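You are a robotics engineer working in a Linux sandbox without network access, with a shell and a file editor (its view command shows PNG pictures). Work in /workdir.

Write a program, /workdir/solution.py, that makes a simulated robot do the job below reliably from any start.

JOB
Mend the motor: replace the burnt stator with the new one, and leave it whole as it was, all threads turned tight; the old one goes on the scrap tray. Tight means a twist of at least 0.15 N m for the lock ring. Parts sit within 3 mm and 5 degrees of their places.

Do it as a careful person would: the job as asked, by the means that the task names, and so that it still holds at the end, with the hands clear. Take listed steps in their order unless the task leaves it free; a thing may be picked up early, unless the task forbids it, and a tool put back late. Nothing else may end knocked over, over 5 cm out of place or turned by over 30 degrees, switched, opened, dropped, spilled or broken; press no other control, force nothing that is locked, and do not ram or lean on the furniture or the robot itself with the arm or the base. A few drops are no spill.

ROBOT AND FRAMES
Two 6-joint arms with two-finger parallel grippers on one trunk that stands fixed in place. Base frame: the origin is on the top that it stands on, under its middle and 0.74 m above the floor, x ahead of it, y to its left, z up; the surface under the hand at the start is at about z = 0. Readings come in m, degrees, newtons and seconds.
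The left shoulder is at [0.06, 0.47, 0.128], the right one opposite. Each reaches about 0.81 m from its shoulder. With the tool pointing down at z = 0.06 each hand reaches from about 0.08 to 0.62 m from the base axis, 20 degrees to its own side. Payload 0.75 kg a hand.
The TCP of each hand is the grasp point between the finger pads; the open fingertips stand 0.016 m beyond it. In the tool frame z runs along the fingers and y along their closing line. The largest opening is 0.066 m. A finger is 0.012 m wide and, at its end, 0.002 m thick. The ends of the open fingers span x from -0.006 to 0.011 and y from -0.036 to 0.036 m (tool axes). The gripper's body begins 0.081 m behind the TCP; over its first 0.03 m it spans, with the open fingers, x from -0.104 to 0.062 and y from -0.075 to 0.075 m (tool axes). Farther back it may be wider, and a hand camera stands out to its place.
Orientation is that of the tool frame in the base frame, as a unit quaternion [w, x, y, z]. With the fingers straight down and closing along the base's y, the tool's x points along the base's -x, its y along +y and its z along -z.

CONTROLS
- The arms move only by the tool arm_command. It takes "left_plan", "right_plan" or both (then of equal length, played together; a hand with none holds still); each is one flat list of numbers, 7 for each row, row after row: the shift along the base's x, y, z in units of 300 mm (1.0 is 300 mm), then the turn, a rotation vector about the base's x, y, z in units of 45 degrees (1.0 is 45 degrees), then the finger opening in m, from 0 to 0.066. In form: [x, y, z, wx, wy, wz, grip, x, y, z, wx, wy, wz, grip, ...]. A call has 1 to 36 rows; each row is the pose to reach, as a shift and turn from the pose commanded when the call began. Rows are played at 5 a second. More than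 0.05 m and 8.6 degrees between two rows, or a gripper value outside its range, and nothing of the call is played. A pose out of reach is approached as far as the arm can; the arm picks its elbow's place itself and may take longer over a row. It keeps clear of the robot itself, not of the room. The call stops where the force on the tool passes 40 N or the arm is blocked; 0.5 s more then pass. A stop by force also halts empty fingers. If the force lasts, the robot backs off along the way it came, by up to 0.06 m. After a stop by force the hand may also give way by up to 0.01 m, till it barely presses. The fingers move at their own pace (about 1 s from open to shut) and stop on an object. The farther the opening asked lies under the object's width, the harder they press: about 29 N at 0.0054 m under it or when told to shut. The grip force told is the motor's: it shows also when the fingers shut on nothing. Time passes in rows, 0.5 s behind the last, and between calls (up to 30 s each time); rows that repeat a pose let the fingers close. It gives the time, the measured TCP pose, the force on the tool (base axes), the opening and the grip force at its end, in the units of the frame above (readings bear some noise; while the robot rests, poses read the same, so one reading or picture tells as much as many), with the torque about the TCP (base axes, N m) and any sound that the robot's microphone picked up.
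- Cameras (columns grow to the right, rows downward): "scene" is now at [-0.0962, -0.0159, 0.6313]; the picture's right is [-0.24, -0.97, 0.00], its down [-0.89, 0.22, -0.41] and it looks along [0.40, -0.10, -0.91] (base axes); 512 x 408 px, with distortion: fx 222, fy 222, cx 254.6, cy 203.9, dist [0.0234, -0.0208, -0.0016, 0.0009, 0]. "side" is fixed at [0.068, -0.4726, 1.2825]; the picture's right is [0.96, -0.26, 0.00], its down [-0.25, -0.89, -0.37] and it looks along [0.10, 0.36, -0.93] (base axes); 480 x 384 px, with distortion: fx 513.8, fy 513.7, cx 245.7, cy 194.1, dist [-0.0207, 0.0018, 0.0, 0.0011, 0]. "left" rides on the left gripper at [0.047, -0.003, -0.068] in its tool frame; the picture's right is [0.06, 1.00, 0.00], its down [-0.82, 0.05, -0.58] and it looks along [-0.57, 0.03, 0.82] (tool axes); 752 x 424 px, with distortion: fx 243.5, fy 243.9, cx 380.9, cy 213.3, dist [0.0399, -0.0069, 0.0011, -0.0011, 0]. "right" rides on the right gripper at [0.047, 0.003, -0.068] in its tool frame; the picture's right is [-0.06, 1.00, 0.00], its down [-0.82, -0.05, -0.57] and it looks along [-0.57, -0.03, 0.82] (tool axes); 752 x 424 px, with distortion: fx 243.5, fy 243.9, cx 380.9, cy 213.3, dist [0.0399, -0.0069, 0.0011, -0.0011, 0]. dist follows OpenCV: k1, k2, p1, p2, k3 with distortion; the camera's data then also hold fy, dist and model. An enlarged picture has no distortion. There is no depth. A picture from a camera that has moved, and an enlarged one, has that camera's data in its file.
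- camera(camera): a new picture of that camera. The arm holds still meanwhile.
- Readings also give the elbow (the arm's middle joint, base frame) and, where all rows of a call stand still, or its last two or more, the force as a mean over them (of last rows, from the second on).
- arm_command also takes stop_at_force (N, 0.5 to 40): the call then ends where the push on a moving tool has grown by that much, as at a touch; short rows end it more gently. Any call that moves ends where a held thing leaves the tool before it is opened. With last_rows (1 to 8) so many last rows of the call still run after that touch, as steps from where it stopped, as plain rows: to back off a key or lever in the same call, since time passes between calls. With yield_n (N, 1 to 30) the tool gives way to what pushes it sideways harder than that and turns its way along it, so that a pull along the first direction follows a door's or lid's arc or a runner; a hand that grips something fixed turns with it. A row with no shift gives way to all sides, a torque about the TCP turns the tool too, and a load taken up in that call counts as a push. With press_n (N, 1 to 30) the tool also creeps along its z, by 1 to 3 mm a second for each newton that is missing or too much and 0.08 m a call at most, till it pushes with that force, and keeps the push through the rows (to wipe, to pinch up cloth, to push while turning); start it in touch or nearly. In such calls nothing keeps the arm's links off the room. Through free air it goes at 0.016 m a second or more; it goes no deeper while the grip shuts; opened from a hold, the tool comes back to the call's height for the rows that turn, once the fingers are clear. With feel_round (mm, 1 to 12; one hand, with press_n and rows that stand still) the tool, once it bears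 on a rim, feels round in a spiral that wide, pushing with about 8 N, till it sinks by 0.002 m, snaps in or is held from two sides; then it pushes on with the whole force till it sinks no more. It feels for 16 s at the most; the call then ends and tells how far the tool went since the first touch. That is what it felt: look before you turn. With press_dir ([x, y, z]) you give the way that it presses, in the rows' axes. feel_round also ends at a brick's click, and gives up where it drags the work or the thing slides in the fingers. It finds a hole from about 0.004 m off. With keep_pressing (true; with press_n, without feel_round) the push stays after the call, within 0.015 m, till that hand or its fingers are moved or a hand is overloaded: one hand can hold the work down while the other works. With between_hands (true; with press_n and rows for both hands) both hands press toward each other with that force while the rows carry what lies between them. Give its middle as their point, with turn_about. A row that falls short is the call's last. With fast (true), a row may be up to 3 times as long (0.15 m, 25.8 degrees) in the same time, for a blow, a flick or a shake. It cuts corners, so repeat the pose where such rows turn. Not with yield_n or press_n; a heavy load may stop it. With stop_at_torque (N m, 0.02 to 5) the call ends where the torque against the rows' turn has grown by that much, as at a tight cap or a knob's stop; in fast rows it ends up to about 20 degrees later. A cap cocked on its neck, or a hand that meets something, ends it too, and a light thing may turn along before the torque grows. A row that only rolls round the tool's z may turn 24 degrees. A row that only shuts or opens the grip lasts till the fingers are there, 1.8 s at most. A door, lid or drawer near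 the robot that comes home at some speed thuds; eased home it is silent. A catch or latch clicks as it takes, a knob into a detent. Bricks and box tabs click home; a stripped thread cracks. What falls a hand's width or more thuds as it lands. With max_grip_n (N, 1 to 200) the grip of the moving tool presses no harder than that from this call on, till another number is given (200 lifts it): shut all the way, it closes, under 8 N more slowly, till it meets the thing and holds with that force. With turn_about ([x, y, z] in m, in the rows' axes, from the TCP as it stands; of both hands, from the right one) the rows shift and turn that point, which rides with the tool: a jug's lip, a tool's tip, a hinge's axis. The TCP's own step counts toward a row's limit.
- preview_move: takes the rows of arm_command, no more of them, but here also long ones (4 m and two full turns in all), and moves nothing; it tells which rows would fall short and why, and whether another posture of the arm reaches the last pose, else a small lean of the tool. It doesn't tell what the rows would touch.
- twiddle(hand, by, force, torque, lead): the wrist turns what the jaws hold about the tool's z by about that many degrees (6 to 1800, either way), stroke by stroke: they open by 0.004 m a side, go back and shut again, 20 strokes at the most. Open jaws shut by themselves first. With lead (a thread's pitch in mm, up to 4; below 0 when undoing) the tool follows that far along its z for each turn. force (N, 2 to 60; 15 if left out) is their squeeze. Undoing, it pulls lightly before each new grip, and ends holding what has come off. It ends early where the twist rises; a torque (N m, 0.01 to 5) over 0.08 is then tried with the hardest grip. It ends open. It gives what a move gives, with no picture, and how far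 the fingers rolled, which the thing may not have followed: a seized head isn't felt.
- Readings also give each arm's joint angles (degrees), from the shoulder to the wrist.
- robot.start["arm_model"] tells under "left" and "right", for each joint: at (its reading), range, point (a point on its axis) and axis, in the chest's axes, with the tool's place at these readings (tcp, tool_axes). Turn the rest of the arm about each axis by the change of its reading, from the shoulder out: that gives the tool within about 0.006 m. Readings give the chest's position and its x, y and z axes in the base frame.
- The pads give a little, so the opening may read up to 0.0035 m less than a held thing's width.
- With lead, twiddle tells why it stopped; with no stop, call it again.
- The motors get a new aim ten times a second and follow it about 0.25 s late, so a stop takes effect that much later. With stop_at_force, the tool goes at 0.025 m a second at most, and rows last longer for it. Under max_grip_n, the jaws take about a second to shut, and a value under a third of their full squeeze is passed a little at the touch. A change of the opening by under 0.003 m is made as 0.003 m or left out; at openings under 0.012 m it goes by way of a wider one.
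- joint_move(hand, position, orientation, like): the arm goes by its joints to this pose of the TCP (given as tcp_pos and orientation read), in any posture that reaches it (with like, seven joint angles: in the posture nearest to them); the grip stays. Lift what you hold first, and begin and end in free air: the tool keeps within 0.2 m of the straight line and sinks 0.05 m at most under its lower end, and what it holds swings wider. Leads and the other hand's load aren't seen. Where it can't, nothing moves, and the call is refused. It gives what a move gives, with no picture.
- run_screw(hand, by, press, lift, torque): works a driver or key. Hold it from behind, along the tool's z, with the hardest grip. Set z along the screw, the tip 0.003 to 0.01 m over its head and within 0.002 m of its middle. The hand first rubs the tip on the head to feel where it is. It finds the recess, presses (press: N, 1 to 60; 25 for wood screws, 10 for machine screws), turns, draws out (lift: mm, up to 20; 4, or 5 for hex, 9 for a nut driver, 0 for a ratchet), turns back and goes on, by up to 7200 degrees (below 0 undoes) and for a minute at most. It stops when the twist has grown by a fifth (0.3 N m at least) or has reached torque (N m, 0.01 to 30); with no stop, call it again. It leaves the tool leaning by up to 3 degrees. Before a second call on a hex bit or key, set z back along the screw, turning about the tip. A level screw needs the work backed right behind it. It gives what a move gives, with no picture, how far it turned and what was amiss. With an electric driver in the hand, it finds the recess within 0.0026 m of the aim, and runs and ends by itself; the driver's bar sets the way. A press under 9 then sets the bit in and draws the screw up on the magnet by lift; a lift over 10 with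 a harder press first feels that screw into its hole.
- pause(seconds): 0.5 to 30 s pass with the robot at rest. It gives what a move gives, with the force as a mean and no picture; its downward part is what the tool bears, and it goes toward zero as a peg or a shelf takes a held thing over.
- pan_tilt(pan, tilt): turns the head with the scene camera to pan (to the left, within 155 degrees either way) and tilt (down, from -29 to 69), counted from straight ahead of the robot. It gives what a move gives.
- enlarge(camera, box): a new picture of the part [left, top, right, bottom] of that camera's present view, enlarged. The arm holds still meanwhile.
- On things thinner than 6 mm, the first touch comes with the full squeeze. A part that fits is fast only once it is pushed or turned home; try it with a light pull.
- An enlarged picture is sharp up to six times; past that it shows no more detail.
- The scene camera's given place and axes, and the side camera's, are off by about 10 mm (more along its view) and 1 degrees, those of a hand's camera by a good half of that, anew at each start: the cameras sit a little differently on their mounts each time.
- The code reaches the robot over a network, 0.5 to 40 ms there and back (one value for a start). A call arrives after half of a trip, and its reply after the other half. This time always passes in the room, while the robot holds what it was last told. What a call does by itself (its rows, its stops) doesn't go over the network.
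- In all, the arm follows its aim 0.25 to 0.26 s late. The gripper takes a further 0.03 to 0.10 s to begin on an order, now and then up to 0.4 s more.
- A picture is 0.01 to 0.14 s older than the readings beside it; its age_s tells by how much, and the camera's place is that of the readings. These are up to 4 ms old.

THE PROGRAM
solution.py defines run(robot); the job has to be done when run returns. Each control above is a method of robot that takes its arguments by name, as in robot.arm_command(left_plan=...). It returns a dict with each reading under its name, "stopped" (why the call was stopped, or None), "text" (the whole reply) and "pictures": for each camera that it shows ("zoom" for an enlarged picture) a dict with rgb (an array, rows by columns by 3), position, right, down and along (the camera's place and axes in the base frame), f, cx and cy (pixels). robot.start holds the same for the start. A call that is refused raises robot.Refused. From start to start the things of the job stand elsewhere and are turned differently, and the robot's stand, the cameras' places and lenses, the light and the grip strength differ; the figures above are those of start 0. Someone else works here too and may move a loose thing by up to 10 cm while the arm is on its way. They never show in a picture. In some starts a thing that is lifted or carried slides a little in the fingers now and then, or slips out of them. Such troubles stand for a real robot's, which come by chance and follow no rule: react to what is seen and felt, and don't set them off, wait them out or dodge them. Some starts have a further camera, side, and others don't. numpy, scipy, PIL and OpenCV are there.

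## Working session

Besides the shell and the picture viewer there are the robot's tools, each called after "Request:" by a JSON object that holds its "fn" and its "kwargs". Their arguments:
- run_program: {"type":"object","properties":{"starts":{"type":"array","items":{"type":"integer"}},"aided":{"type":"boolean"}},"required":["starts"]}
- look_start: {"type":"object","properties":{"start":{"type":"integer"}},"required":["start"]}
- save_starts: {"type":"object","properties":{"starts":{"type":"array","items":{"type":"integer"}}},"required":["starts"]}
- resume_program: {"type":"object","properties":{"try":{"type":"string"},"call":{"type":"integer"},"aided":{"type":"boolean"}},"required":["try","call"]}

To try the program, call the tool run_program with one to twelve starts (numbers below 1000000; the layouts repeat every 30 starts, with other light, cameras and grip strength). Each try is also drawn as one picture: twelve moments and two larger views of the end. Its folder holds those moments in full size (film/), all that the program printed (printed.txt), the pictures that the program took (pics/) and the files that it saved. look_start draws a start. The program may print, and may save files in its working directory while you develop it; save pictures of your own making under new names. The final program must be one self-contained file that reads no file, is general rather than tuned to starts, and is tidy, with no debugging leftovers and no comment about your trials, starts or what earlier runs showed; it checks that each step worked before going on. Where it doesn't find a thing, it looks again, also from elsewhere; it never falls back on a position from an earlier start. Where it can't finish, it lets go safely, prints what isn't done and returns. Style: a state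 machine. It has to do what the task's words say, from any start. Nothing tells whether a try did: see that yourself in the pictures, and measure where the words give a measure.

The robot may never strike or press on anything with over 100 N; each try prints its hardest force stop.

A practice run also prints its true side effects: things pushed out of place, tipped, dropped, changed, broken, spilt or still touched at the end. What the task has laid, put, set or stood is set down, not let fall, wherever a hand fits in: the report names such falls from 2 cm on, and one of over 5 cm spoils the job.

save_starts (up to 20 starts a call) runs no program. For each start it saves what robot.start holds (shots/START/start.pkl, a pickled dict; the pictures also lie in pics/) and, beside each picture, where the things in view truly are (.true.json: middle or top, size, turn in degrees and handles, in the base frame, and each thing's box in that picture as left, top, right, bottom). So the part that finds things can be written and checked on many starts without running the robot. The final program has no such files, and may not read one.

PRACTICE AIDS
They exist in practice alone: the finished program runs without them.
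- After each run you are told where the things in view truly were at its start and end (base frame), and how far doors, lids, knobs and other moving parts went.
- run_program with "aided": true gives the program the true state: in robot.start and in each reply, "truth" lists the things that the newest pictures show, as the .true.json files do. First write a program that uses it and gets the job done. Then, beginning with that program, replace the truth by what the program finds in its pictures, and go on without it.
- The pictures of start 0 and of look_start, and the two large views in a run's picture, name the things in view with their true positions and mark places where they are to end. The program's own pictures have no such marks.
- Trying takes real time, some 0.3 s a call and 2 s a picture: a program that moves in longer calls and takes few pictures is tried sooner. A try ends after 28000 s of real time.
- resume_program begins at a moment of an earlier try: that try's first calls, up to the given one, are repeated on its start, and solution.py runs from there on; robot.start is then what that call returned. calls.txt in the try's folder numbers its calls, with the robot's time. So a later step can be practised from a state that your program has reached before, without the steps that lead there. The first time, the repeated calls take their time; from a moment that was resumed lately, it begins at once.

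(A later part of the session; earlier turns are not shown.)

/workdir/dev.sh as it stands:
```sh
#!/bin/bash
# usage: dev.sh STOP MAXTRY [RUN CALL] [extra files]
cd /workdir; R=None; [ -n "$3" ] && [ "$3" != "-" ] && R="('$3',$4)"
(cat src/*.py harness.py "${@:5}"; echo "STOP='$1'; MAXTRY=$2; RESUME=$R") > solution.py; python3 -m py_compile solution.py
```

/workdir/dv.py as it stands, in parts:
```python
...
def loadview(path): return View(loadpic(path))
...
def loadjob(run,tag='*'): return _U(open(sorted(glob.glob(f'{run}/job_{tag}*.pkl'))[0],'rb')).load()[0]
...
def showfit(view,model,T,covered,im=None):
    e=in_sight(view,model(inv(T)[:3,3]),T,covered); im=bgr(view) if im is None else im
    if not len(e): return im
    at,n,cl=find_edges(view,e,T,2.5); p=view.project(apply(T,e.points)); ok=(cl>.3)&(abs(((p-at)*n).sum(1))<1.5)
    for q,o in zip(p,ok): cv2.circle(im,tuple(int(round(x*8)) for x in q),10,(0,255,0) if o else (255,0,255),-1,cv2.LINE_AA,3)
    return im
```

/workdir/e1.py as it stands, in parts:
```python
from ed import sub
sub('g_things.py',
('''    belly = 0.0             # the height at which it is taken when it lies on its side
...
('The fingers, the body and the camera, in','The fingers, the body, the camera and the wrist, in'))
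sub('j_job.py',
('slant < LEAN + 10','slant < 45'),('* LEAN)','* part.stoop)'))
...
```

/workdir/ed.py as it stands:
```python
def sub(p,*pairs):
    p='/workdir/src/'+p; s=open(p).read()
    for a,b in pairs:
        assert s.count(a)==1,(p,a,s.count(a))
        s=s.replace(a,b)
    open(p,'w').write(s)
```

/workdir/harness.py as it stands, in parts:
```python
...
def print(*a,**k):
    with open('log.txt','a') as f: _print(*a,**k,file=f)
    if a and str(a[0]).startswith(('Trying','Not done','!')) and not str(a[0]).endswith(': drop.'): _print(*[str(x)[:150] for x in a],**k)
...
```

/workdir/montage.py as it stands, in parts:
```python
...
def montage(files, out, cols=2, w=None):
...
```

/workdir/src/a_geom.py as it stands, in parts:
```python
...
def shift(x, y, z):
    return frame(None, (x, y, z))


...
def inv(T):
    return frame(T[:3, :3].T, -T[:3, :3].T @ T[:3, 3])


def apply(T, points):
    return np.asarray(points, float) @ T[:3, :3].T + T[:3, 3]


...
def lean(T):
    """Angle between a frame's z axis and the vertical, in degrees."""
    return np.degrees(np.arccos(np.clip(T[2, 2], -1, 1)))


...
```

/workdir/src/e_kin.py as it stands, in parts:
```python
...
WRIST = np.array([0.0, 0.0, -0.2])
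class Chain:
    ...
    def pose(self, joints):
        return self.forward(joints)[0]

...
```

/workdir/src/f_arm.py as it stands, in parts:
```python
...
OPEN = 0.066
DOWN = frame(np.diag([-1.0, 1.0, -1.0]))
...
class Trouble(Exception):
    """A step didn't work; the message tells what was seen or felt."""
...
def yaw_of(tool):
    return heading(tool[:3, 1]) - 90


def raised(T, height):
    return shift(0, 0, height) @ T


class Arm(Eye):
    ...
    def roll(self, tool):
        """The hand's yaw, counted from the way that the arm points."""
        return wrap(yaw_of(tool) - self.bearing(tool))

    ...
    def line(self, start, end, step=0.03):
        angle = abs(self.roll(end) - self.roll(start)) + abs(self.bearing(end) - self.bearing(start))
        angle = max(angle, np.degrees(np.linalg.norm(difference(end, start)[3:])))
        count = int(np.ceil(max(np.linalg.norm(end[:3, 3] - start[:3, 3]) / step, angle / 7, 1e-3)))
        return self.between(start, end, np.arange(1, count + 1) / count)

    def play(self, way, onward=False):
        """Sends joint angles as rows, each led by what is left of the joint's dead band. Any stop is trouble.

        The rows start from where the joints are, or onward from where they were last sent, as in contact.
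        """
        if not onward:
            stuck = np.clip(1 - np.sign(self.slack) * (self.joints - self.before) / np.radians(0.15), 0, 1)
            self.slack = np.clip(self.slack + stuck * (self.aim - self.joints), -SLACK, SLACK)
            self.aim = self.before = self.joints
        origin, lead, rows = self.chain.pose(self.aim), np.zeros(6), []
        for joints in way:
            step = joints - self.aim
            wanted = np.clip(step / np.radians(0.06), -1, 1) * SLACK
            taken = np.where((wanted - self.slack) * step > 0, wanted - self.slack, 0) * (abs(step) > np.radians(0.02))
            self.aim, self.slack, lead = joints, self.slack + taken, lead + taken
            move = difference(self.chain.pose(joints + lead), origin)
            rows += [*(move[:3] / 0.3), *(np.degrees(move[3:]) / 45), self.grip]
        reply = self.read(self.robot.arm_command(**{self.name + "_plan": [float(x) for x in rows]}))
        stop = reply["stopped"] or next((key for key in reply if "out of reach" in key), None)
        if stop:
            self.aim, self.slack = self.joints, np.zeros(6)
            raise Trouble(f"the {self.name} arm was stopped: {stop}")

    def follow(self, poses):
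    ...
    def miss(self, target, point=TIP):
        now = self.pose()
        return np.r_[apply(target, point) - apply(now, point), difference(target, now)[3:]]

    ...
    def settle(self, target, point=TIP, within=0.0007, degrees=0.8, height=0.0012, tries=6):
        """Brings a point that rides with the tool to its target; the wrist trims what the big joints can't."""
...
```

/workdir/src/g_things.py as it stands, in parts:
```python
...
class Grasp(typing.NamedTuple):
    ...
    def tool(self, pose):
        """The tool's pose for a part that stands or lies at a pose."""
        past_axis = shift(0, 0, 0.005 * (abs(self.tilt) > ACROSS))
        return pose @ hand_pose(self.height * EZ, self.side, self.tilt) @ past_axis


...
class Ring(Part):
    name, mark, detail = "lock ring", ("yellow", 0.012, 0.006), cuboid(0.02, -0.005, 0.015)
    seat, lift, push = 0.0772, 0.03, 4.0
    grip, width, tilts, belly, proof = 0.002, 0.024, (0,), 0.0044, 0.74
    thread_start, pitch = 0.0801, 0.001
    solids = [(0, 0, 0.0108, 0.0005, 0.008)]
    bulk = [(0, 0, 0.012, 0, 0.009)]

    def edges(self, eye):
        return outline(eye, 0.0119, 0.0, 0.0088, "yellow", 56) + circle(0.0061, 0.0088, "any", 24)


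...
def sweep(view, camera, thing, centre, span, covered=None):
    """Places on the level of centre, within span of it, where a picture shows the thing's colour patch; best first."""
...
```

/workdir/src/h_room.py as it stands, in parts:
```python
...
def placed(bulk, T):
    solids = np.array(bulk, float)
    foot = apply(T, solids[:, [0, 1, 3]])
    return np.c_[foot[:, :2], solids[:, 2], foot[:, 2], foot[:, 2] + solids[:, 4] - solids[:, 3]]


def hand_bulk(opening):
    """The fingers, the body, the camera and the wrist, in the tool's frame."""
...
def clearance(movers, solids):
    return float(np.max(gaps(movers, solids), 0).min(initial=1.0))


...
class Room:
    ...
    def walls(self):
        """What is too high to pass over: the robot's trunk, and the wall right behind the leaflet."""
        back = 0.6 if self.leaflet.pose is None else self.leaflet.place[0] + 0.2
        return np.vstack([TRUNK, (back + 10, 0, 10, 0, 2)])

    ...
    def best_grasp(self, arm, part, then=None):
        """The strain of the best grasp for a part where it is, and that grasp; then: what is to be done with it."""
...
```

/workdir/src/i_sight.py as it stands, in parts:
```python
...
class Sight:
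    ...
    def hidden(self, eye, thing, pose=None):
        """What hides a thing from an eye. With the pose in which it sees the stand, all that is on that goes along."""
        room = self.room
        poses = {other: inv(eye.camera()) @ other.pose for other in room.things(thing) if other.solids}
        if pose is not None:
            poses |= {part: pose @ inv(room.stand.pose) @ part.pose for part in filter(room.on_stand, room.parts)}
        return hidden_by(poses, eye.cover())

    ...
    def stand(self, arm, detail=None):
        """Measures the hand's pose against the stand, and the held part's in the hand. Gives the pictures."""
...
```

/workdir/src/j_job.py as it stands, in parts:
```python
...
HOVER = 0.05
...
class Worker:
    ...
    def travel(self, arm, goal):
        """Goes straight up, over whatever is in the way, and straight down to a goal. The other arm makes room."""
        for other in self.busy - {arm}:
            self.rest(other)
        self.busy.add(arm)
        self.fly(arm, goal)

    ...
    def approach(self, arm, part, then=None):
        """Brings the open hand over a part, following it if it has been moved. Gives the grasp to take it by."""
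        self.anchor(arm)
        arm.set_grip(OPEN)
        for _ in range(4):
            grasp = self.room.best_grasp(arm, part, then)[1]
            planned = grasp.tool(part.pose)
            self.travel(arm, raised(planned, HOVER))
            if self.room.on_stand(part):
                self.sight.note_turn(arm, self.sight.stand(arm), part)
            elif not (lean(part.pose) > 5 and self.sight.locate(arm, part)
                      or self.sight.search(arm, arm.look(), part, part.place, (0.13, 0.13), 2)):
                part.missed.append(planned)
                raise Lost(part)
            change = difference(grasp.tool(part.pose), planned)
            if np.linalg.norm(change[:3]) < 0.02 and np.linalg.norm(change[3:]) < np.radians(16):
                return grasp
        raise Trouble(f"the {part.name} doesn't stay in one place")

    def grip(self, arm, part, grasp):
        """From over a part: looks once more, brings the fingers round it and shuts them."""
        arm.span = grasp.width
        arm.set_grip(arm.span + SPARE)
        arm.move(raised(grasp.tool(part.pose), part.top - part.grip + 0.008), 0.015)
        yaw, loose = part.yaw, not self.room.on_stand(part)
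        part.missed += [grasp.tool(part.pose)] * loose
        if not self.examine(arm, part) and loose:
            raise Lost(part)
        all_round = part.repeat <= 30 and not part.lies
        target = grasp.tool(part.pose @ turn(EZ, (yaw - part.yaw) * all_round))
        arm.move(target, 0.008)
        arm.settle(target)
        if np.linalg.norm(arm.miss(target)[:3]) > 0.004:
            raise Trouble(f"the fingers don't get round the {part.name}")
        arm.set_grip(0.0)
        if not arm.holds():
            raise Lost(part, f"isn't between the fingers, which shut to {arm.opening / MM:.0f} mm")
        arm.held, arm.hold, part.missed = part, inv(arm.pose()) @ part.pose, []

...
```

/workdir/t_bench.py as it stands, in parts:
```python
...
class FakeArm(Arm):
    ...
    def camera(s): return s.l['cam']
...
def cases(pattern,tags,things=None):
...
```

```bash
cd /workdir; grep -l "robot's body" runs/*/log.txt; grep -h "robot's body" runs/0[2-5]*/log.txt | cut -c1-200; cat > t_x.py <<'EOF'
from dv import *
job=loadjob('runs/054_start72','495'); room=job.room; arm=job.left; part=room.rotor
g=room.best_grasp(arm,part,room.best_seat)[1]; goal=raised(g.tool(part.pose),HOVER)
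way=room.way(arm,arm.pose(),goal,None,arm.hold)[1]
poses=[p for a,b in zip(way,way[1:]) for p in arm.line(a,b,0.025)]
for i,T in enumerate(poses):
    print(i+1,(T[:3,3]*1000).round(),round(yaw_of(T)),round(arm.roll(T)),round(lean(T@DOWN)),round(clearance(placed(hand_bulk(OPEN),T),room.walls()),3),(apply(T,WRIST)*1000).round(),(apply(T,[-.104,0,-.081])*1000).round())
EOF
python3 t_x.py; cat src/e_kin.py
```

```text
runs/034_start9/log.txt
runs/038_start9/log.txt
runs/045_start16/log.txt
runs/054_start72/log.txt
      [215] left hand out of reach, approached as far as the arm can: row 21 (row 21: the arm would meet the robot's body; short by 0.014 m and 3.0 degrees) None
      [260] left hand out of reach, approached as far as the arm can: row 21 (row 21: the arm would meet the robot's body; short by 0.016 m and 3.0 degrees) None
right 0.01 -100 0.12 right hand would fall short: row 1, 2 (row 1: the arm would meet the robot's body; short by 0.193 m and 31.0 degrees; no clear posture reaches the last pose from here)
right 0.01 -100 0.16 right hand would fall short: row 1, 2 (row 1: the arm would meet the robot's body; short by 0.193 m and 31.0 degrees; no clear posture reaches the last pose from here)
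right 0.01 -100 0.2 right hand would fall short: row 1, 2 (row 1: the arm would meet the robot's body; short by 0.193 m and 31.0 degrees; no clear posture reaches the last pose from here)
right 0.01 -100 0.24 right hand would fall short: row 1, 2 (row 1: the arm would meet the robot's body; short by 0.193 m and 31.0 degrees; no clear posture reaches the last pose from here)
right 0.01 -100 0.28 right hand would fall short: row 1, 2 (row 1: the arm would meet the robot's body; short by 0.193 m and 31.0 degrees; no clear posture reaches the last pose from here)
right 0.01 -100 0.32 right hand would fall short: row 1, 2 (row 1: the arm would meet the robot's body; short by 0.193 m and 31.0 degrees; no clear posture reaches the last pose from here)
right 0.01 -100 0.36 right hand would fall short: row 1, 2 (row 1: the arm would meet the robot's body; short by 0.193 m and 31.0 degrees; no clear posture reaches the last pose from here)
right 0.01 -100 0.4 right hand would fall short: row 1, 2 (row 1: the arm would meet the robot's body; short by 0.193 m and 31.0 degrees; no clear posture reaches the last pose from here)
right 0.01 -100 0.44 right hand would fall short: row 1, 2 (row 1: the arm would meet the robot's body; short by 0.193 m and 31.0 degrees; no clear posture reaches the last pose from here)
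right 0.01 -100 0.48 right hand would fall short: row 1, 2 (row 1: the arm would meet the robot's body; short by 0.193 m and 31.0 degrees; no clear posture reaches the last pose from here)
right 0.01 -80 0.12 right hand would fall short: row 1, 2 (row 1: the arm would meet the robot's body; short by 0.097 m and 14.0 degrees; no clear posture reaches the last pose from here; it does with
right 0.01 -80 0.16 right hand would fall short: row 1, 2 (row 1: the arm would meet the robot's body; short by 0.097 m and 14.0 degrees; no clear posture reaches the last pose from here; it does with
right 0.01 -80 0.2 right hand would fall short: row 1, 2 (row 1: the arm would meet the robot's body; short by 0.097 m and 14.0 degrees; no clear posture reaches the last pose from here; it does with 
right 0.01 -80 0.24 right hand would fall short: row 1, 2 (row 1: the arm would meet the robot's body; short by 0.097 m and 14.0 degrees; no clear posture reaches the last pose from here; it does with
right 0.01 -80 0.28 right hand would fall short: row 1, 2 (row 1: the arm would meet the robot's body; short by 0.097 m and 14.0 degrees; no clear posture reaches the last pose from here; it does with
right 0.01 -80 0.32 right hand would fall short: row 1, 2 (row 1: the arm would meet the robot's body; short by 0.097 m and 14.0 degrees; no clear posture reaches the last pose from here; it does with
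right 0.01 -80 0.36 right hand would fall short: row 1, 2 (row 1: the arm would meet the robot's body; short by 0.097 m and 14.0 degrees; no clear posture reaches the last pose from here; it does with
right 0.01 -80 0.4 right hand would fall short: row 1, 2 (row 1: the arm would meet the robot's body; short by 0.097 m and 14.0 degrees; no clear posture reaches the last pose from here)
right 0.01 -80 0.44 right hand would fall short: row 1, 2 (row 1: the arm would meet the robot's body; short by 0.097 m and 14.0 degrees; no clear posture reaches the last pose from here)
right 0.01 -80 0.48 right hand would fall short: row 1, 2 (row 1: the arm would meet the robot's body; short by 0.097 m and 14.0 degrees; no clear posture reaches the last pose from here)
right 0.01 -60 0.12 right hand would fall short: row 2 (row 2: the arm would meet the robot's body; short by 0.017 m and 0.0 degrees; no clear posture reaches the last pose from here)
right 0.01 60 0.12 right hand would fall short: row 2 (row 2: the arm would meet the robot's body; short by 0.015 m and 0.0 degrees; no clear posture reaches the last pose from here; it does with the 
right 0.01 70 0.12 right hand would fall short: row 2 (row 2: the arm would meet the robot's body; short by 0.012 m and 0.0 degrees; no clear posture reaches the last pose from here; it does with the 
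right 0.01 78 0.12 right hand would fall short: row 2 (row 2: the arm would meet the robot's body; short by 0.224 m and 1.0 degrees; no clear posture reaches the last pose from here; it does with the 
right 0.01 78 0.16 right hand would fall short: row 2 (row 2: the arm would meet the robot's body; short by 0.198 m and 1.0 degrees; no clear posture reaches the last pose from here; it does with the 
right 0.01 78 0.2 right hand would fall short: row 2 (row 2: the arm would meet the robot's body; short by 0.177 m and 1.0 degrees; no clear posture reaches the last pose from here; it does with the t
right 0.01 78 0.24 right hand would fall short: row 2 (row 2: the arm would meet the robot's body; short by 0.163 m and 1.0 degrees; no clear posture reaches the last pose from here; it does with the 
right 0.01 78 0.28 right hand would fall short: row 2 (row 2: the arm would meet the robot's body; short by 0.16 m and 1.0 degrees; no clear posture reaches the last pose from here; it does with the t
right 0.01 78 0.32 right hand would fall short: row 2 (row 2: the arm would meet the robot's body; short by 0.164 m and 1.0 degrees; no clear posture reaches the last pose from here; it does with the 
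right 0.01 78 0.36 right hand would fall short: row 2 (row 2: the arm would meet the robot's body; short by 0.178 m and 1.0 degrees; no clear posture reaches the last pose from here; it does with the 
right 0.01 78 0.4 right hand would fall short: row 2 (row 2: the arm would meet the robot's body; short by 0.199 m and 1.0 degrees; no clear posture reaches the last pose from here; it does with the t
right 0.01 78 0.44 right hand would fall short: row 2 (row 2: the arm would meet the robot's body; short by 0.225 m and 1.0 degrees; no clear posture reaches the last pose from here; it does with the 
right 0.01 78 0.48 right hand would fall short: row 2 (row 2: the arm would meet the robot's body; short by 0.255 m and 1.0 degrees; no clear posture reaches the last pose from here; it does with the 
right 0.01 84 0.12 right hand would fall short: row 1, 2 (row 1: the arm would meet the robot's body; short by 0.034 m and 10.0 degrees; no clear posture reaches the last pose from here; it does with 
right 0.01 84 0.16 right hand would fall short: row 1, 2 (row 1: the arm would meet the robot's body; short by 0.034 m and 10.0 degrees; no clear posture reaches the last pose from here; it does with 
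right 0.01 84 0.2 right hand would fall short: row 1, 2 (row 1: the arm would meet the robot's body; short by 0.034 m and 10.0 degrees; no clear posture reaches the last pose from here; it does with t
right 0.01 84 0.24 right hand would fall short: row 1, 2 (row 1: the arm would meet the robot's body; short by 0.034 m and 10.0 degrees; no clear posture reaches the last pose from here; it does with 
right 0.01 84 0.28 right hand would fall short: row 1, 2 (row 1: the arm would meet the robot's body; short by 0.034 m and 10.0 degrees; no clear posture reaches the last pose from here; it does with 
right 0.01 84 0.32 right hand would fall short: row 1, 2 (row 1: the arm would meet the robot's body; short by 0.034 m and 10.0 degrees; no clear posture reaches the last pose from here; it does with 
right 0.01 84 0.36 right hand would fall short: row 1, 2 (row 1: the arm would meet the robot's body; short by 0.034 m and 10.0 degrees; no clear posture reaches the last pose from here; it does with 
right 0.01 84 0.4 right hand would fall short: row 1, 2 (row 1: the arm would meet the robot's body; short by 0.034 m and 10.0 degrees; no clear posture reaches the last pose from here; it does with t
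right 0.01 84 0.44 right hand would fall short: row 1, 2 (row 1: the arm would meet the robot's body; short by 0.034 m and 10.0 degrees; no clear posture reaches the last pose from here; it does with 
right 0.01 84 0.48 right hand would fall short: row 1, 2 (row 1: the arm would meet the robot's body; short by 0.034 m and 10.0 degrees; no clear posture reaches the last pose from here; it does with 
right 0.01 90 0.12 right hand would fall short: row 1, 2 (row 1: the arm would meet the robot's body; short by 0.064 m and 19.0 degrees; no clear posture reaches the last pose from here; it does with 
right 0.01 90 0.16 right hand would fall short: row 1, 2 (row 1: the arm would meet the robot's body; short by 0.064 m and 19.0 degrees; no clear posture reaches the last pose from here; it does with 
right 0.01 90 0.2 right hand would fall short: row 1, 2 (row 1: the arm would meet the robot's body; short by 0.064 m and 19.0 degrees; no clear posture reaches the last pose from here; it does with t
right 0.01 90 0.24 right hand would fall short: row 1, 2 (row 1: the arm would meet the robot's body; short by 0.064 m and 19.0 degrees; no clear posture reaches the last pose from here; it does with 
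right 0.01 90 0.28 right hand would fall short: row 1, 2 (row 1: the arm would meet the robot's body; short by 0.064 m and 19.0 degrees; no clear posture reaches the last pose from here; it does with 
right 0.01 90 0.32 right hand would fall short: row 1, 2 (row 1: the arm would meet the robot's body; short by 0.064 m and 19.0 degrees; no clear posture reaches the last pose from here; it does with 
right 0.01 90 0.36 right hand would fall short: row 1, 2 (row 1: the arm would meet the robot's body; short by 0.064 m and 19.0 degrees; no clear posture reaches the last pose from here; it does with 
right 0.01 90 0.4 right hand would fall short: row 1, 2 (row 1: the arm would meet the robot's body; short by 0.064 m and 19.0 degrees; no clear posture reaches the last pose from here; it does with t
right 0.01 90 0.44 right hand would fall short: row 1, 2 (row 1: the arm would meet the robot's body; short by 0.064 m and 19.0 degrees; no clear posture reaches the last pose from here)
right 0.01 90 0.48 right hand would fall short: row 1, 2 (row 1: the arm would meet the robot's body; short by 0.064 m and 19.0 degrees; no clear posture reaches the last pose from here)
right 0.01 100 0.12 right hand would fall short: row 1, 2 (row 1: the arm would meet the robot's body; short by 0.112 m and 32.0 degrees; no clear posture reaches the last pose from here)
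right 0.01 100 0.16 right hand would fall short: row 1, 2 (row 1: the arm would meet the robot's body; short by 0.112 m and 32.0 degrees; no clear posture reaches the last pose from here; it does with
right 0.01 100 0.2 right hand would fall short: row 1, 2 (row 1: the arm would meet the robot's body; short by 0.112 m and 32.0 degrees; no clear posture reaches the last pose from here; it does with 
right 0.01 100 0.24 right hand would fall short: row 1, 2 (row 1: the arm would meet the robot's body; short by 0.112 m and 32.0 degrees; no clear posture reaches the last pose from here; it does with
right 0.01 100 0.28 right hand would fall short: row 1, 2 (row 1: the arm would meet the robot's body; short by 0.112 m and 32.0 degrees; no clear posture reaches the last pose from here)
right 0.01 100 0.32 right hand would fall short: row 1, 2 (row 1: the arm would meet the robot's body; short by 0.112 m and 32.0 degrees; no clear posture reaches the last pose from here)
right 0.01 100 0.36 right hand would fall short: row 1, 2 (row 1: the arm would meet the robot's body; short by 0.112 m and 32.0 degrees; no clear posture reaches the last pose from here)
right 0.01 100 0.4 right hand would fall short: row 1, 2 (row 1: the arm would meet the robot's body; short by 0.112 m and 32.0 degrees; no clear posture reaches the last pose from here)
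right 0.01 100 0.44 right hand would fall short: row 1, 2 (row 1: the arm would meet the robot's body; short by 0.112 m and 32.0 degrees; no clear posture reaches the last pose from here)
right 0.01 100 0.48 right hand would fall short: row 1, 2 (row 1: the arm would meet the robot's body; short by 0.112 m and 32.0 degrees; no clear posture reaches the last pose from here)
right 0.01 110 0.12 right hand would fall short: row 1, 2 (row 1: the arm would meet the robot's body; short by 0.157 m and 44.0 degrees; no clear posture reaches the last pose from here)
right 0.01 110 0.16 right hand would fall short: row 1, 2 (row 1: the arm would meet the robot's body; short by 0.157 m and 44.0 degrees; no clear posture reaches the last pose from here)
right 0.01 110 0.2 right hand would fall short: row 1, 2 (row 1: the arm would meet the robot's body; short by 0.157 m and 44.0 degrees; no clear posture reaches the last pose from here)
right 0.01 110 0.24 right hand would fall short: row 1, 2 (row 1: the arm would meet the robot's body; short by 0.157 m and 44.0 degrees; no clear posture reaches the last pose from here)
right 0.01 110 0.28 right hand would fall short: row 1, 2 (row 1: the arm would meet the robot's body; short by 0.157 m and 44.0 degrees; no clear posture reaches the last pose from here)
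right 0.01 110 0.32 right hand would fall short: row 1, 2 (row 1: the arm would meet the robot's body; short by 0.157 m and 44.0 degrees; no clear posture reaches the last pose from here)
right 0.01 110 0.36 right hand would fall short: row 1, 2 (row 1: the arm would meet the robot's body; short by 0.157 m and 44.0 degrees; no clear posture reaches the last pose from here)
right 0.01 110 0.4 right hand would fall short: row 1, 2 (row 1: the arm would meet the robot's body; short by 0.157 m and 44.0 degrees; no clear posture reaches the last pose from here)
right 0.01 110 0.44 right hand would fall short: row 1, 2 (row 1: the arm would meet the robot's body; short by 0.157 m and 44.0 degrees; no clear posture reaches the last pose from here)
right 0.01 110 0.48 right hand would fall short: row 1, 2 (row 1: the arm would meet the robot's body; short by 0.157 m and 44.0 degrees; no clear posture reaches the last pose from here)
right 0.01 125 0.12 right hand would fall short: row 1, 2 (row 1: the arm would meet the robot's body; short by 0.217 m and 59.0 degrees; no clear posture reaches the last pose from here)
right 0.01 125 0.16 right hand would fall short: row 1, 2 (row 1: the arm would meet the robot's body; short by 0.217 m and 59.0 degrees; no clear posture reaches the last pose from here)
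< truncated lines 82-199 >
...w 1: the arm would meet the robot's body; short by 0.132 m and 36.0 degrees; no clear posture reaches the last pose from here)
left 0.01 100 0.16 left hand would fall short: row 1, 2 (row 1: the arm would meet the robot's body; short by 0.132 m and 36.0 degrees; no clear posture reaches the last pose from here; it does with t
left 0.01 100 0.2 left hand would fall short: row 1, 2 (row 1: the arm would meet the robot's body; short by 0.132 m and 36.0 degrees; no clear posture reaches the last pose from here; it does with th
left 0.01 100 0.24 left hand would fall short: row 1, 2 (row 1: the arm would meet the robot's body; short by 0.132 m and 36.0 degrees; no clear posture reaches the last pose from here; it does with t
left 0.01 100 0.28 left hand would fall short: row 1, 2 (row 1: the arm would meet the robot's body; short by 0.132 m and 36.0 degrees; no clear posture reaches the last pose from here)
left 0.01 100 0.32 left hand would fall short: row 1, 2 (row 1: the arm would meet the robot's body; short by 0.132 m and 36.0 degrees; no clear posture reaches the last pose from here)
left 0.01 100 0.36 left hand would fall short: row 1, 2 (row 1: the arm would meet the robot's body; short by 0.132 m and 36.0 degrees; no clear posture reaches the last pose from here)
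left 0.01 100 0.4 left hand would fall short: row 1, 2 (row 1: the arm would meet the robot's body; short by 0.132 m and 36.0 degrees; no clear posture reaches the last pose from here)
left 0.01 100 0.44 left hand would fall short: row 1, 2 (row 1: the arm would meet the robot's body; short by 0.132 m and 36.0 degrees; no clear posture reaches the last pose from here)
left 0.01 100 0.48 left hand would fall short: row 1, 2 (row 1: the arm would meet the robot's body; short by 0.132 m and 36.0 degrees; no clear posture reaches the last pose from here)
left 0.17 -80 0.12 left hand would fall short: row 1, 2 (row 1: the arm would meet the robot's body; short by 0.109 m and 13.0 degrees; no clear posture reaches the last pose from here; it does with t
left 0.17 -80 0.16 left hand would fall short: row 1, 2 (row 1: the arm would meet the robot's body; short by 0.109 m and 13.0 degrees; no clear posture reaches the last pose from here; it does with t
left 0.17 -80 0.2 left hand would fall short: row 1, 2 (row 1: the arm would meet the robot's body; short by 0.109 m and 13.0 degrees; no clear posture reaches the last pose from here; it does with th
left 0.17 -80 0.24 left hand would fall short: row 1, 2 (row 1: the arm would meet the robot's body; short by 0.109 m and 13.0 degrees; no clear posture reaches the last pose from here; it does with t
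left 0.17 -80 0.28 left hand would fall short: row 1, 2 (row 1: the arm would meet the robot's body; short by 0.109 m and 13.0 degrees; no clear posture reaches the last pose from here; it does with t
left 0.17 -80 0.32 left hand would fall short: row 1, 2 (row 1: the arm would meet the robot's body; short by 0.109 m and 13.0 degrees; no clear posture reaches the last pose from here; it does with t
left 0.17 -80 0.36 left hand would fall short: row 1, 2 (row 1: the arm would meet the robot's body; short by 0.109 m and 13.0 degrees; no clear posture reaches the last pose from here; it does with t
left 0.17 -80 0.4 left hand would fall short: row 1, 2 (row 1: the arm would meet the robot's body; short by 0.109 m and 13.0 degrees; no clear posture reaches the last pose from here)
left 0.17 -80 0.44 left hand would fall short: row 1, 2 (row 1: the arm would meet the robot's body; short by 0.109 m and 13.0 degrees; no clear posture reaches the last pose from here)
left 0.17 -80 0.48 left hand would fall short: row 1, 2 (row 1: the arm would meet the robot's body; short by 0.109 m and 13.0 degrees; no clear posture reaches the last pose from here)
left 0.17 78 0.12 left hand would fall short: row 1, 2 (row 1: the arm would meet the robot's body; short by 0.003 m and 1.0 degrees; another posture of the arm reaches the last pose)
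left 0.17 78 0.16 left hand would fall short: row 1, 2 (row 1: the arm would meet the robot's body; short by 0.003 m and 1.0 degrees; another posture of the arm reaches the last pose)
left 0.17 78 0.2 left hand would fall short: row 1, 2 (row 1: the arm would meet the robot's body; short by 0.003 m and 1.0 degrees; no clear posture reaches the last pose from here; it does with the 
left 0.17 78 0.24 left hand would fall short: row 1, 2 (row 1: the arm would meet the robot's body; short by 0.003 m and 1.0 degrees; no clear posture reaches the last pose from here; it does with the
left 0.17 78 0.28 left hand would fall short: row 1 (row 1: the arm would meet the robot's body; short by 0.003 m and 1.0 degrees; no clear posture reaches the last pose from here; it does with the to
left 0.17 78 0.32 left hand would fall short: row 1, 2 (row 1: the arm would meet the robot's body; short by 0.003 m and 1.0 degrees; no clear posture reaches the last pose from here; it does with the
left 0.17 78 0.36 left hand would fall short: row 1, 2 (row 1: the arm would meet the robot's body; short by 0.003 m and 1.0 degrees; no clear posture reaches the last pose from here; it does with the
left 0.17 78 0.4 left hand would fall short: row 1, 2 (row 1: the arm would meet the robot's body; short by 0.003 m and 1.0 degrees; no clear posture reaches the last pose from here; it does with the 
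left 0.17 78 0.44 left hand would fall short: row 1, 2 (row 1: the arm would meet the robot's body; short by 0.003 m and 1.0 degrees; no clear posture reaches the last pose from here; it does with the
left 0.17 78 0.48 left hand would fall short: row 1, 2 (row 1: the arm would meet the robot's body; short by 0.003 m and 1.0 degrees; no clear posture reaches the last pose from here; it does with the
left 0.17 90 0.12 left hand would fall short: row 1, 2 (row 1: the arm would meet the robot's body; short by 0.078 m and 22.0 degrees; no clear posture reaches the last pose from here; it does with th
left 0.17 90 0.16 left hand would fall short: row 1, 2 (row 1: the arm would meet the robot's body; short by 0.078 m and 22.0 degrees; no clear posture reaches the last pose from here; it does with th
left 0.17 90 0.2 left hand would fall short: row 1, 2 (row 1: the arm would meet the robot's body; short by 0.078 m and 22.0 degrees; no clear posture reaches the last pose from here; it does with the
left 0.17 90 0.24 left hand would fall short: row 1, 2 (row 1: the arm would meet the robot's body; short by 0.078 m and 22.0 degrees; no clear posture reaches the last pose from here; it does with th
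left 0.17 90 0.28 left hand would fall short: row 1, 2 (row 1: the arm would meet the robot's body; short by 0.078 m and 22.0 degrees; no clear posture reaches the last pose from here; it does with th
left 0.17 90 0.32 left hand would fall short: row 1, 2 (row 1: the arm would meet the robot's body; short by 0.078 m and 22.0 degrees; no clear posture reaches the last pose from here; it does with th
left 0.17 90 0.36 left hand would fall short: row 1, 2 (row 1: the arm would meet the robot's body; short by 0.078 m and 22.0 degrees; no clear posture reaches the last pose from here; it does with th
left 0.17 90 0.4 left hand would fall short: row 1, 2 (row 1: the arm would meet the robot's body; short by 0.078 m and 22.0 degrees; no clear posture reaches the last pose from here; it does with the
left 0.17 90 0.44 left hand would fall short: row 1, 2 (row 1: the arm would meet the robot's body; short by 0.078 m and 22.0 degrees; no clear posture reaches the last pose from here; it does with th
left 0.17 90 0.48 left hand would fall short: row 1, 2 (row 1: the arm would meet the robot's body; short by 0.078 m and 22.0 degrees; no clear posture reaches the last pose from here)
left 0.17 100 0.12 left hand would fall short: row 1, 2 (row 1: the arm would meet the robot's body; short by 0.132 m and 36.0 degrees; no clear posture reaches the last pose from here; it does with t
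left 0.17 100 0.16 left hand would fall short: row 1, 2 (row 1: the arm would meet the robot's body; short by 0.132 m and 36.0 degrees; no clear posture reaches the last pose from here; it does with t
left 0.17 100 0.2 left hand would fall short: row 1, 2 (row 1: the arm would meet the robot's body; short by 0.132 m and 36.0 degrees; no clear posture reaches the last pose from here; it does with th
left 0.17 100 0.24 left hand would fall short: row 1, 2 (row 1: the arm would meet the robot's body; short by 0.132 m and 36.0 degrees; no clear posture reaches the last pose from here; it does with t
left 0.17 100 0.28 left hand would fall short: row 1, 2 (row 1: the arm would meet the robot's body; short by 0.132 m and 36.0 degrees; no clear posture reaches the last pose from here)
left 0.17 100 0.32 left hand would fall short: row 1, 2 (row 1: the arm would meet the robot's body; short by 0.132 m and 36.0 degrees; no clear posture reaches the last pose from here)
left 0.17 100 0.36 left hand would fall short: row 1, 2 (row 1: the arm would meet the robot's body; short by 0.132 m and 36.0 degrees; no clear posture reaches the last pose from here)
left 0.17 100 0.4 left hand would fall short: row 1, 2 (row 1: the arm would meet the robot's body; short by 0.132 m and 36.0 degrees; no clear posture reaches the last pose from here)
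left 0.17 100 0.44 left hand would fall short: row 1, 2 (row 1: the arm would meet the robot's body; short by 0.132 m and 36.0 degrees; no clear posture reaches the last pose from here)
left 0.17 100 0.48 left hand would fall short: row 1, 2 (row 1: the arm would meet the robot's body; short by 0.132 m and 36.0 degrees; no clear posture reaches the last pose from here)
      [96] right hand out of reach, approached as far as the arm can: row 11 (row 11: the arm would meet the robot's body; short by 0.009 m and 2.0 degrees) None
      [102] right hand out of reach, approached as far as the arm can: row 1 (row 1: the arm would meet the robot's body; short by 0.005 m and 3.0 degrees) None
      [108] right hand out of reach, approached as far as the arm can: row 1 (row 1: the arm would meet the robot's body; short by 0.004 m and 3.0 degrees) None
      [114] right hand out of reach, approached as far as the arm can: row 1 (row 1: the arm would meet the robot's body; short by 0.003 m and 4.0 degrees) None
      [120] right hand out of reach, approached as far as the arm can: row 1 (row 1: the arm would meet the robot's body; short by 0.003 m and 4.0 degrees) None
      [498] left hand out of reach, approached as far as the arm can: row 16 (row 16: the arm would meet the robot's body; short by 0.002 m and 4.0 degrees) None
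      [501] left hand out of reach, approached as far as the arm can: row 1 (row 1: the arm would meet the robot's body; short by 0.013 m and 1.0 degrees) None
1 [204.  91. 135.] -123 -53 4 0.053 [208.  77. 335.] [150.  -2. 211.]
2 [196. 112. 135.] -119 -50 4 0.055 [200.  97. 335.] [147.  15. 211.]
3 [188. 132. 135.] -116 -46 4 0.059 [193. 118. 335.] [145.  33. 210.]
4 [181. 153. 135.] -112 -43 4 0.066 [185. 139. 335.] [143.  51. 210.]
5 [175. 167. 126.] -110 -41 4 0.072 [180. 152. 326.] [142.  64. 201.]
6 [170. 181. 117.] -107 -38 4 0.078 [175. 166. 317.] [141.  76. 192.]
7 [165. 195. 109.] -105 -36 4 0.085 [170. 180. 308.] [139.  89. 183.]
8 [157. 215. 109.] -102 -33 5 0.097 [163. 201. 308.] [138. 108. 182.]
9 [149. 236. 109.] -98 -29 5 0.11 [155. 221. 308.] [136. 128. 182.]
10 [148. 236. 109.] -95 -26 5 0.106 [155. 221. 308.] [142. 126. 182.]
11 [147. 235. 109.] -91 -22 5 0.104 [154. 220. 308.] [147. 126. 181.]
12 [145. 235. 109.] -88 -18 5 0.103 [153. 220. 308.] [152. 125. 181.]
13 [144. 234. 109.] -84 -15 5 0.102 [153. 219. 308.] [158. 125. 181.]
14 [143. 234. 109.] -81 -11 5 0.102 [152. 219. 308.] [163. 125. 181.]
15 [142. 234. 109.] -77 -7 5 0.103 [152. 218. 308.] [168. 126. 180.]
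16 [141. 233. 109.] -74 -4 5 0.105 [151. 218. 308.] [173. 127. 180.]
17 [139. 233. 109.] -70 0 6 0.108 [151. 217. 308.] [179. 129. 180.]
18 [138. 232. 109.] -67 3 6 0.111 [151. 217. 308.] [184. 131. 179.]
19 [137. 232. 109.] -64 7 6 0.115 [150. 217. 308.] [188. 133. 179.]
20 [136. 232. 109.] -60 10 6 0.119 [150. 216. 308.] [193. 136. 179.]
21 [135. 231. 109.] -57 14 6 0.124 [150. 216. 307.] [198. 139. 178.]
22 [133. 231. 109.] -53 18 6 0.13 [149. 216. 307.] [202. 142. 178.]
23 [132. 231. 109.] -50 21 6 0.134 [149. 216. 307.] [206. 146. 178.]
24 [131. 230. 109.] -46 25 7 0.138 [149. 216. 307.] [210. 150. 177.]
25 [130. 230. 109.] -43 28 7 0.141 [149. 216. 307.] [213. 154. 177.]
26 [129. 232. 109.] -36 34 7 0.147 [150. 219. 307.] [222. 166. 176.]
27 [129. 233. 109.] -29 41 7 0.15 [152. 222. 307.] [228. 179. 176.]
28 [128. 235. 109.] -22 47 8 0.15 [153. 226. 307.] [234. 193. 175.]
29 [128. 237. 109.] -15 54 8 0.145 [155. 230. 307.] [238. 207. 174.]

# ---------------------------------------------------------------- an arm's kinematics

WRIST = np.array([0.0, 0.0, -0.2])


class Chain:
    """The six turning joints of an arm, in the base frame; angles in radians."""

    JOINTS = [0, 1, 3, 4, 5, 6]

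    def __init__(self, model, chest):
        def rows(key):
            return np.array(model[key], float)[self.JOINTS]

        self.home, self.range = np.radians(rows("at")), np.radians(rows("range"))
        self.points, self.axes = apply(chest, rows("point")), unit(rows("axis")) @ chest[:3, :3].T
        u, _, vt = np.linalg.svd(np.array(model["tool_axes"], float).T)
        self.tool = chest @ frame(u @ vt, model["tcp"])
        self.shoulder = self.points[1]
        self.length = np.linalg.norm(np.diff(self.points[[1, 2, 4]], axis=0), axis=1).sum()

    def forward(self, joints):
        """The tool's pose, and its shift and turn for a unit turn of each joint."""
        T, points, axes = np.eye(4), np.zeros((6, 3)), np.zeros((6, 3))
        for i, R in enumerate(rot(self.axes * (joints - self.home)[:, None])):
            points[i], axes[i] = apply(T, self.points[i]), T[:3, :3] @ self.axes[i]
            T = T @ frame(R, self.points[i] - R @ self.points[i])
        T = T @ self.tool
        return T, np.vstack([np.cross(axes, T[:3, 3] - points).T, axes.T])

    def pose(self, joints):
        return self.forward(joints)[0]

    def solve(self, target, joints):
        """Joint angles near the given ones that reach a pose, or come nearest to it."""
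        joints, scale, tried = np.array(joints, float), np.array([1, 1, 1, 0.2, 0.2, 0.2]), []
        for _ in range(60):
            T, J = self.forward(joints)
            miss, J = difference(target, T) * scale, J * scale[:, None]
            tried.append((np.linalg.norm(miss), joints))
            if np.linalg.norm(miss) < 1e-6:
                break
            step = np.linalg.solve(J.T @ J + (1e-6 + 0.02 * np.linalg.norm(miss) ** 1.5) * np.eye(6), J.T @ miss)
            joints = np.clip(joints + step / max(1, np.abs(step).max() / 0.4), *self.range.T)
        return best(tried)[1]
```

View /workdir/start0/pics/000_side.png

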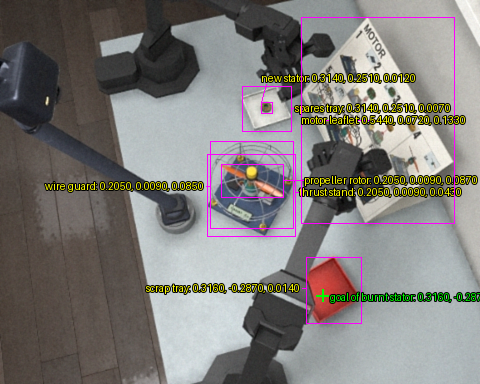

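```bash
cd /workdir; cat > t_e.py <<'EOF'
from ed import sub
sub('f_arm.py',
('''        stop = reply["stopped"] or next((key for key in reply if "out of reach" in key), None)
        if stop:
            self.aim, self.slack = self.joints, np.zeros(6)
            raise Trouble(f"the {self.name} arm was stopped: {stop}")
''','''        short = any("out of reach" in key for key in reply) and np.linalg.norm(self.miss(self.pose(self.aim))[:3]) > 0.02
        if reply["stopped"] or short:
            self.aim, self.slack = self.joints, np.zeros(6)
            raise Trouble(f"the {self.name} arm was stopped: {reply['stopped'] or 'the pose is out of its reach'}")
'''))
sub('j_job.py',('''        arm.settle(target)
''','''        arm.settle(target, height=0.0015, tries=9)
'''))
sub('g_things.py',('belly, proof = 0.002, 0.024','belly, proof = 0.0025, 0.024'))
EOF
python3 t_e.py; for s in 96 104 62; do echo "=== $s"; grep -n "isn't seen" -B4 -A7 runs/054_start$s/log.txt | cut -c1-170; done
```

```text
=== 96
133-  [497] fly: miss [2.  0.9 2.8] r tip=[193.5  29.6  91.6] roll=-5 lean=[2.2 3.3] F=[ -3.3 -12.5  -1.8] w=0.066
134-  [499] search: right True 0.92/6 shown 1.00 rotor [261.8  93.2   1. ] yaw -18.4 moved [66.3 62.7  1.1]
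135-  [500] fly: miss [0.9 0.  6.4] r tip=[260.9  93.1  92.1] roll=2 lean=[  0.1 -27.4] F=[ 3.2 11.   0.4] w=0.066
136-  [502] search: right False 0.29/90 shown 0.46 rotor [261.8  93.2   1. ] yaw -18.4 moved [0. 0. 0.]
137:Trying to push the rotor on: the rotor isn't seen where it was expected.
138-== RECOVER call 502 t=637.0 real 976s cpu 50s
139-  [509] fly: miss [ -0.3  -4.4 -17. ] r tip=[ 370.4 -465.4  267. ] roll=-1 lean=[-0.7 -0.9] F=[-0.2 -0.8 -1.9] w=0.066
140-  [511] fly: miss [-1.  -0.2 -0.1] l tip=[244.  128.7 200.1] roll=-1 lean=[-0.1  0. ] F=[-0.2  0.4  0.9] w=0.0446
141-  [513] search: left True 0.88/6 shown 1.00 rotor [259.9  90.9  -0.6] yaw -20.6 moved [-1.9 -2.2 -1.6]
142-== ROTOR_ON call 513 t=662.0 real 1005s cpu 51s
143-  [516] fly: miss [-1.   5.4 -2.2] l tip=[370.8 464.8 252.2] roll=1 lean=[-0.3 -0.3] F=[4.9 0.1 2.2] w=0.0446
144-  [519] fly: miss [-3.1  0.6  4.4] r tip=[263.   90.3  92.5] roll=35 lean=[ -0.2 -27.5] F=[ 5.4 11.9 -0.2] w=0.066
145-  [521] search: right False 0.39/90 shown 0.68 rotor [259.9  90.9  -0.6] yaw -20.6 moved [0. 0. 0.]
146:Trying to push the rotor on: the rotor isn't seen where it was expected.
147-== RECOVER call 521 t=681.6 real 1029s cpu 54s
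148-  [528] fly: miss [ -0.3  -0.9 -17.5] r tip=[ 370.4 -469.   267.5] roll=-1 lean=[-1.5 -0.7] F=[ 3.2 -0.7 -0.3] w=0.066
149-  [530] fly: miss [-1.5 -0.6 -0.4] l tip=[242.8 126.9 200.4] roll=0 lean=[ 0.  -0.1] F=[-2.7  5.1 -3. ] w=0.0446
150-  [532] search: left True 0.88/6 shown 1.00 rotor [260.1  91.2  -0.6] yaw -20.5 moved [0.2 0.2 0. ]
151-== ROTOR_ON call 532 t=706.8 real 1056s cpu 55s
152-  [535] fly: miss [-1.   3.4 -0.6] l tip=[370.7 466.7 250.6] roll=0 lean=[ 0.2 -0.2] F=[ 3.8 -1.   0.7] w=0.0446
153-  [538] fly: miss [-0.2 -0.1  6.9] r tip=[260.3  91.2  90. ] roll=70 lean=[  0.6 -34.8] F=[ 7.6 12.7  0.8] w=0.066
=== 104
95-== RING_ON call 275 t=383.8 real 625s cpu 43s
96-  [278] fly: miss [  5.9   3.5 -11.9] l tip=[315.9 492.8  63.9] roll=-1 lean=[-1.2 -0.4] F=[ 5.2 -0.6 -1.2] w=0.0657
97-  [280] search: left True 0.99/6 shown 1.00 lock ring [322.8 496.    0.5] yaw 5.0 moved [ 1.1 -0.3  0.5]
98-  [284] locate: False 0.02/7 shown 1.00 lock ring [322.8 496.    0.5] yaw 5.0 moved [0. 0. 0.]
99:Trying to put the lock ring on: the lock ring isn't seen where it was expected.
100-== RECOVER call 284 t=397.3 real 646s cpu 45s
101-  [290] fly: miss [-2.9 -0.5  2.7] l tip=[325.7 496.5 197.3] roll=-0 lean=[-0.   0.1] F=[ 1.1 -0.8 -2.4] w=0.0657
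102-  [292] search: left True 1.00/6 shown 1.00 lock ring [375.  576.8  -0.8] yaw 4.8 moved [52.1 80.8 -1.3]
103-== RING_ON call 292 t=406.2 real 659s cpu 46s
104-  [295] fly: miss [0.4 0.3 0.1] l tip=[374.6 576.5  51. ] roll=-14 lean=[-0.4  0.3] F=[ 0.9 -0.5  1.7] w=0.0657
105-  [297] search: left True 0.99/6 shown 1.00 lock ring [373.3 576.5  -0.3] yaw 4.7 moved [-1.7 -0.3  0.5]
106-  [301] locate: True 0.94/1 shown 1.00 lock ring [373.1 576.3   0.1] yaw 4.7 moved [-0.2 -0.2  0.4]
=== 62
174-  [634] locate: True 0.92/1 shown 1.00 rotor [256.4  58.   60.4] yaw 105.7 moved [0. 0. 2.]
175-== GUARD_ON call 634 t=772.9 real 1250s cpu 56s
176-  [637] fly: miss [0.1 2.2 0.7] l tip=[521.3 490.2 174.9] roll=-1 lean=[ -2.3 -18.1] F=[ 8.2 -0.3  2.1] w=0.0658
177-  [639] search: left False 0.18/468 shown 0.65 wire guard [521.3 492.4  -2.4] yaw 48.5 moved [0. 0. 0.]
178:Trying to push the guard on: the wire guard isn't seen where it was expected.
179-== RECOVER call 639 t=781.8 real 1277s cpu 71s
180-  [644] fly: miss [-0.1  0.5 -6.4] l tip=[481.4 489.9 206.4] roll=-0 lean=[-0.1 -0.2] F=[-8.3 -0.9 -4.3] w=0.0658
181-  [646] search: left True 0.82/33 shown 0.66 wire guard [441.8 514.3  -0.7] yaw 47.7 moved [-79.6  21.9   1.7]
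182-== GUARD_ON call 646 t=802.4 real 1294s cpu 73s
183-  [649] fly: miss [-0.2 -0.2 -0.2] l tip=[442.  514.5 177.5] roll=-5 lean=[ -0.1 -15.1] F=[ 1.1 -0.5  3.8] w=0.0658
184-  [651] search: left True 0.82/33 shown 0.74 wire guard [443.9 513.5  -1.4] yaw 47.5 moved [ 2.2 -0.8 -0.7]
185-  [655] locate: True 0.82/1 shown 0.69 wire guard [444.4 513.4  -1.1] yaw 47.5 moved [ 0.5 -0.   0.3]
```

```bash
cd /workdir; cat > t_x.py <<'EOF'
from t_bench import *
ims=[]
for run,l,vs,room,th in cases('runs/054_start96',['search'],['Rotor']):
    if l['call'] in (502,521):
        arm=FakeArm(l,vs); S=Sight(room); hid=S.hidden(arm,th)
        print(l['call'],room.stand.place,l['files'])
        v=loadview(l['files'][0])
        ims.append(showfit(v,th.model,inv(l['cam'])@th.pose,hid))
        print(sweep(v,arm.camera(),th,th.place,(.13,.13),hid)[:4])
montage(ims,'v/a.png',2,750)
EOF
python3 t_x.py; sed -n 154,166p runs/054_start96/log.txt | cut -c1-200
```

```text
502 [ 0.2062 -0.0972 -0.    ] ['runs/054_start96/pics/550_right.png', 'runs/054_start96/pics/551_zoom.png']
[[0.2572 0.076  0.001 ]]
521 [ 0.2062 -0.0972 -0.    ] ['runs/054_start96/pics/570_right.png', 'runs/054_start96/pics/571_zoom.png']
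[[ 0.2552  0.0737 -0.0006]]
  [540] search: right True 0.93/6 shown 0.64 rotor [261.1  92.5   0.7] yaw -19.9 moved [1.  1.3 1.2]
  [544] locate: True 0.94/1 shown 0.81 rotor [260.7  92.5   0.7] yaw -20.6 moved [-0.4  0.1  0.1]
  [549] grip: 150 tilt 35 w 0.018 hold [1.4 0.8 2.7] r tip=[261.6  92.7  48.2] roll=70 lean=[ -0.2 -35.1] F=[-5.5 -8.3  0.4] w=0.0167 part=[260.7  92.5   0.7] lean 0.0 yaw -20.6
  [552] fly: miss [-0.9 -1.2 -0.4] r tip=[ 142.  -220.8   77.9] roll=115 lean=[ -0.6 -35. ] F=[ 2.1 -0.3  1.3] w=0.0167 part=[ 141.5 -221.1   30.4] lean 0.5 yaw 12.2
  [554] hold: 0.91 [ 0.  -0.6 -0.3] [-0.2 -0.4  0.2] r tip=[ 142.  -220.8   77.9] roll=115 lean=[ -0.6 -35. ] F=[ 2.1 -0.3  1.3] w=0.0167 part=[ 141.9 -220.6   30.7] lean 0.4 yaw 12.3
  [563] feel: True 11.0:2 9.1:2 7.0:3 5.2:2 3.6:3 1.6:2 -0.4:4 -0.4:8
  [566] release: r tip=[ 139.4 -223.3   48.1] roll=115 lean=[ -0.6 -34.6] F=[-0.2 -1.2 -4.3] w=0.0167 part=[ 139.7 -223.2    0.8] lean 0.2 yaw 12.2
  [568] locate: True 0.98/1 shown 0.78 rotor [ 139.9 -223.9   -1. ] yaw 11.1 moved [ 0.2 -0.6 -1.9]
  [571] fly: miss [-2.4  2.5  2.2] r tip=[ 142.3 -226.4   91.3] roll=29 lean=[-0.2  2.2] F=[ 0.1 -6.3 -2.2] w=0.0657
  [573] search: right True 0.84/6 shown 1.00 rotor [ 141.4 -221.7   -0.2] yaw 13.0 moved [1.5 2.2 0.9]
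  [577] locate: True 0.97/1 shown 1.00 rotor [ 141.  -222.    -0.3] yaw 13.2 moved [-0.4 -0.4 -0.2]
  [579] grip: 90 tilt 0 w 0.018 hold [ 0.2 -0.6 -1.4] r tip=[ 140.4 -222.    42.8] roll=31 lean=[ 0.  -0.2] F=[-0.2  2.7  5.8] w=0.0167 part=[ 141.  -222.    -0.3] lean 0.0 yaw 13.2
  [582] fly: miss [-0.1 -1.6  0.7] r tip=[206.6 -95.  147.4] roll=-78 lean=[ 0.1 -0.3] F=[ 2.6  8.  -0.1] w=0.0167 part=[206.4 -95.5 104.3] lean 0.1 yaw -100.1
```

View /workdir/v/a.png

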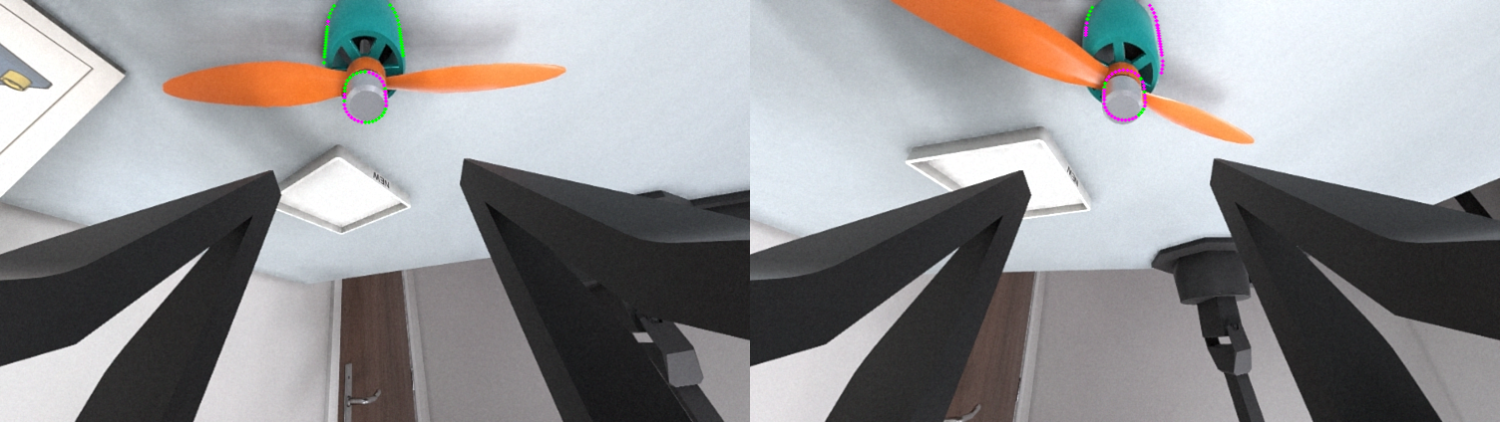

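```bash
cd /workdir; cat > t_e.py <<'EOF'
from ed import sub
sub('j_job.py',('''            self.travel(arm, raised(planned, HOVER))
''','''            self.travel(arm, planned @ shift(0, 0, -HOVER))
'''))
EOF
python3 t_e.py; ./dev.sh END 5 - -
```

```text
(no output)
```

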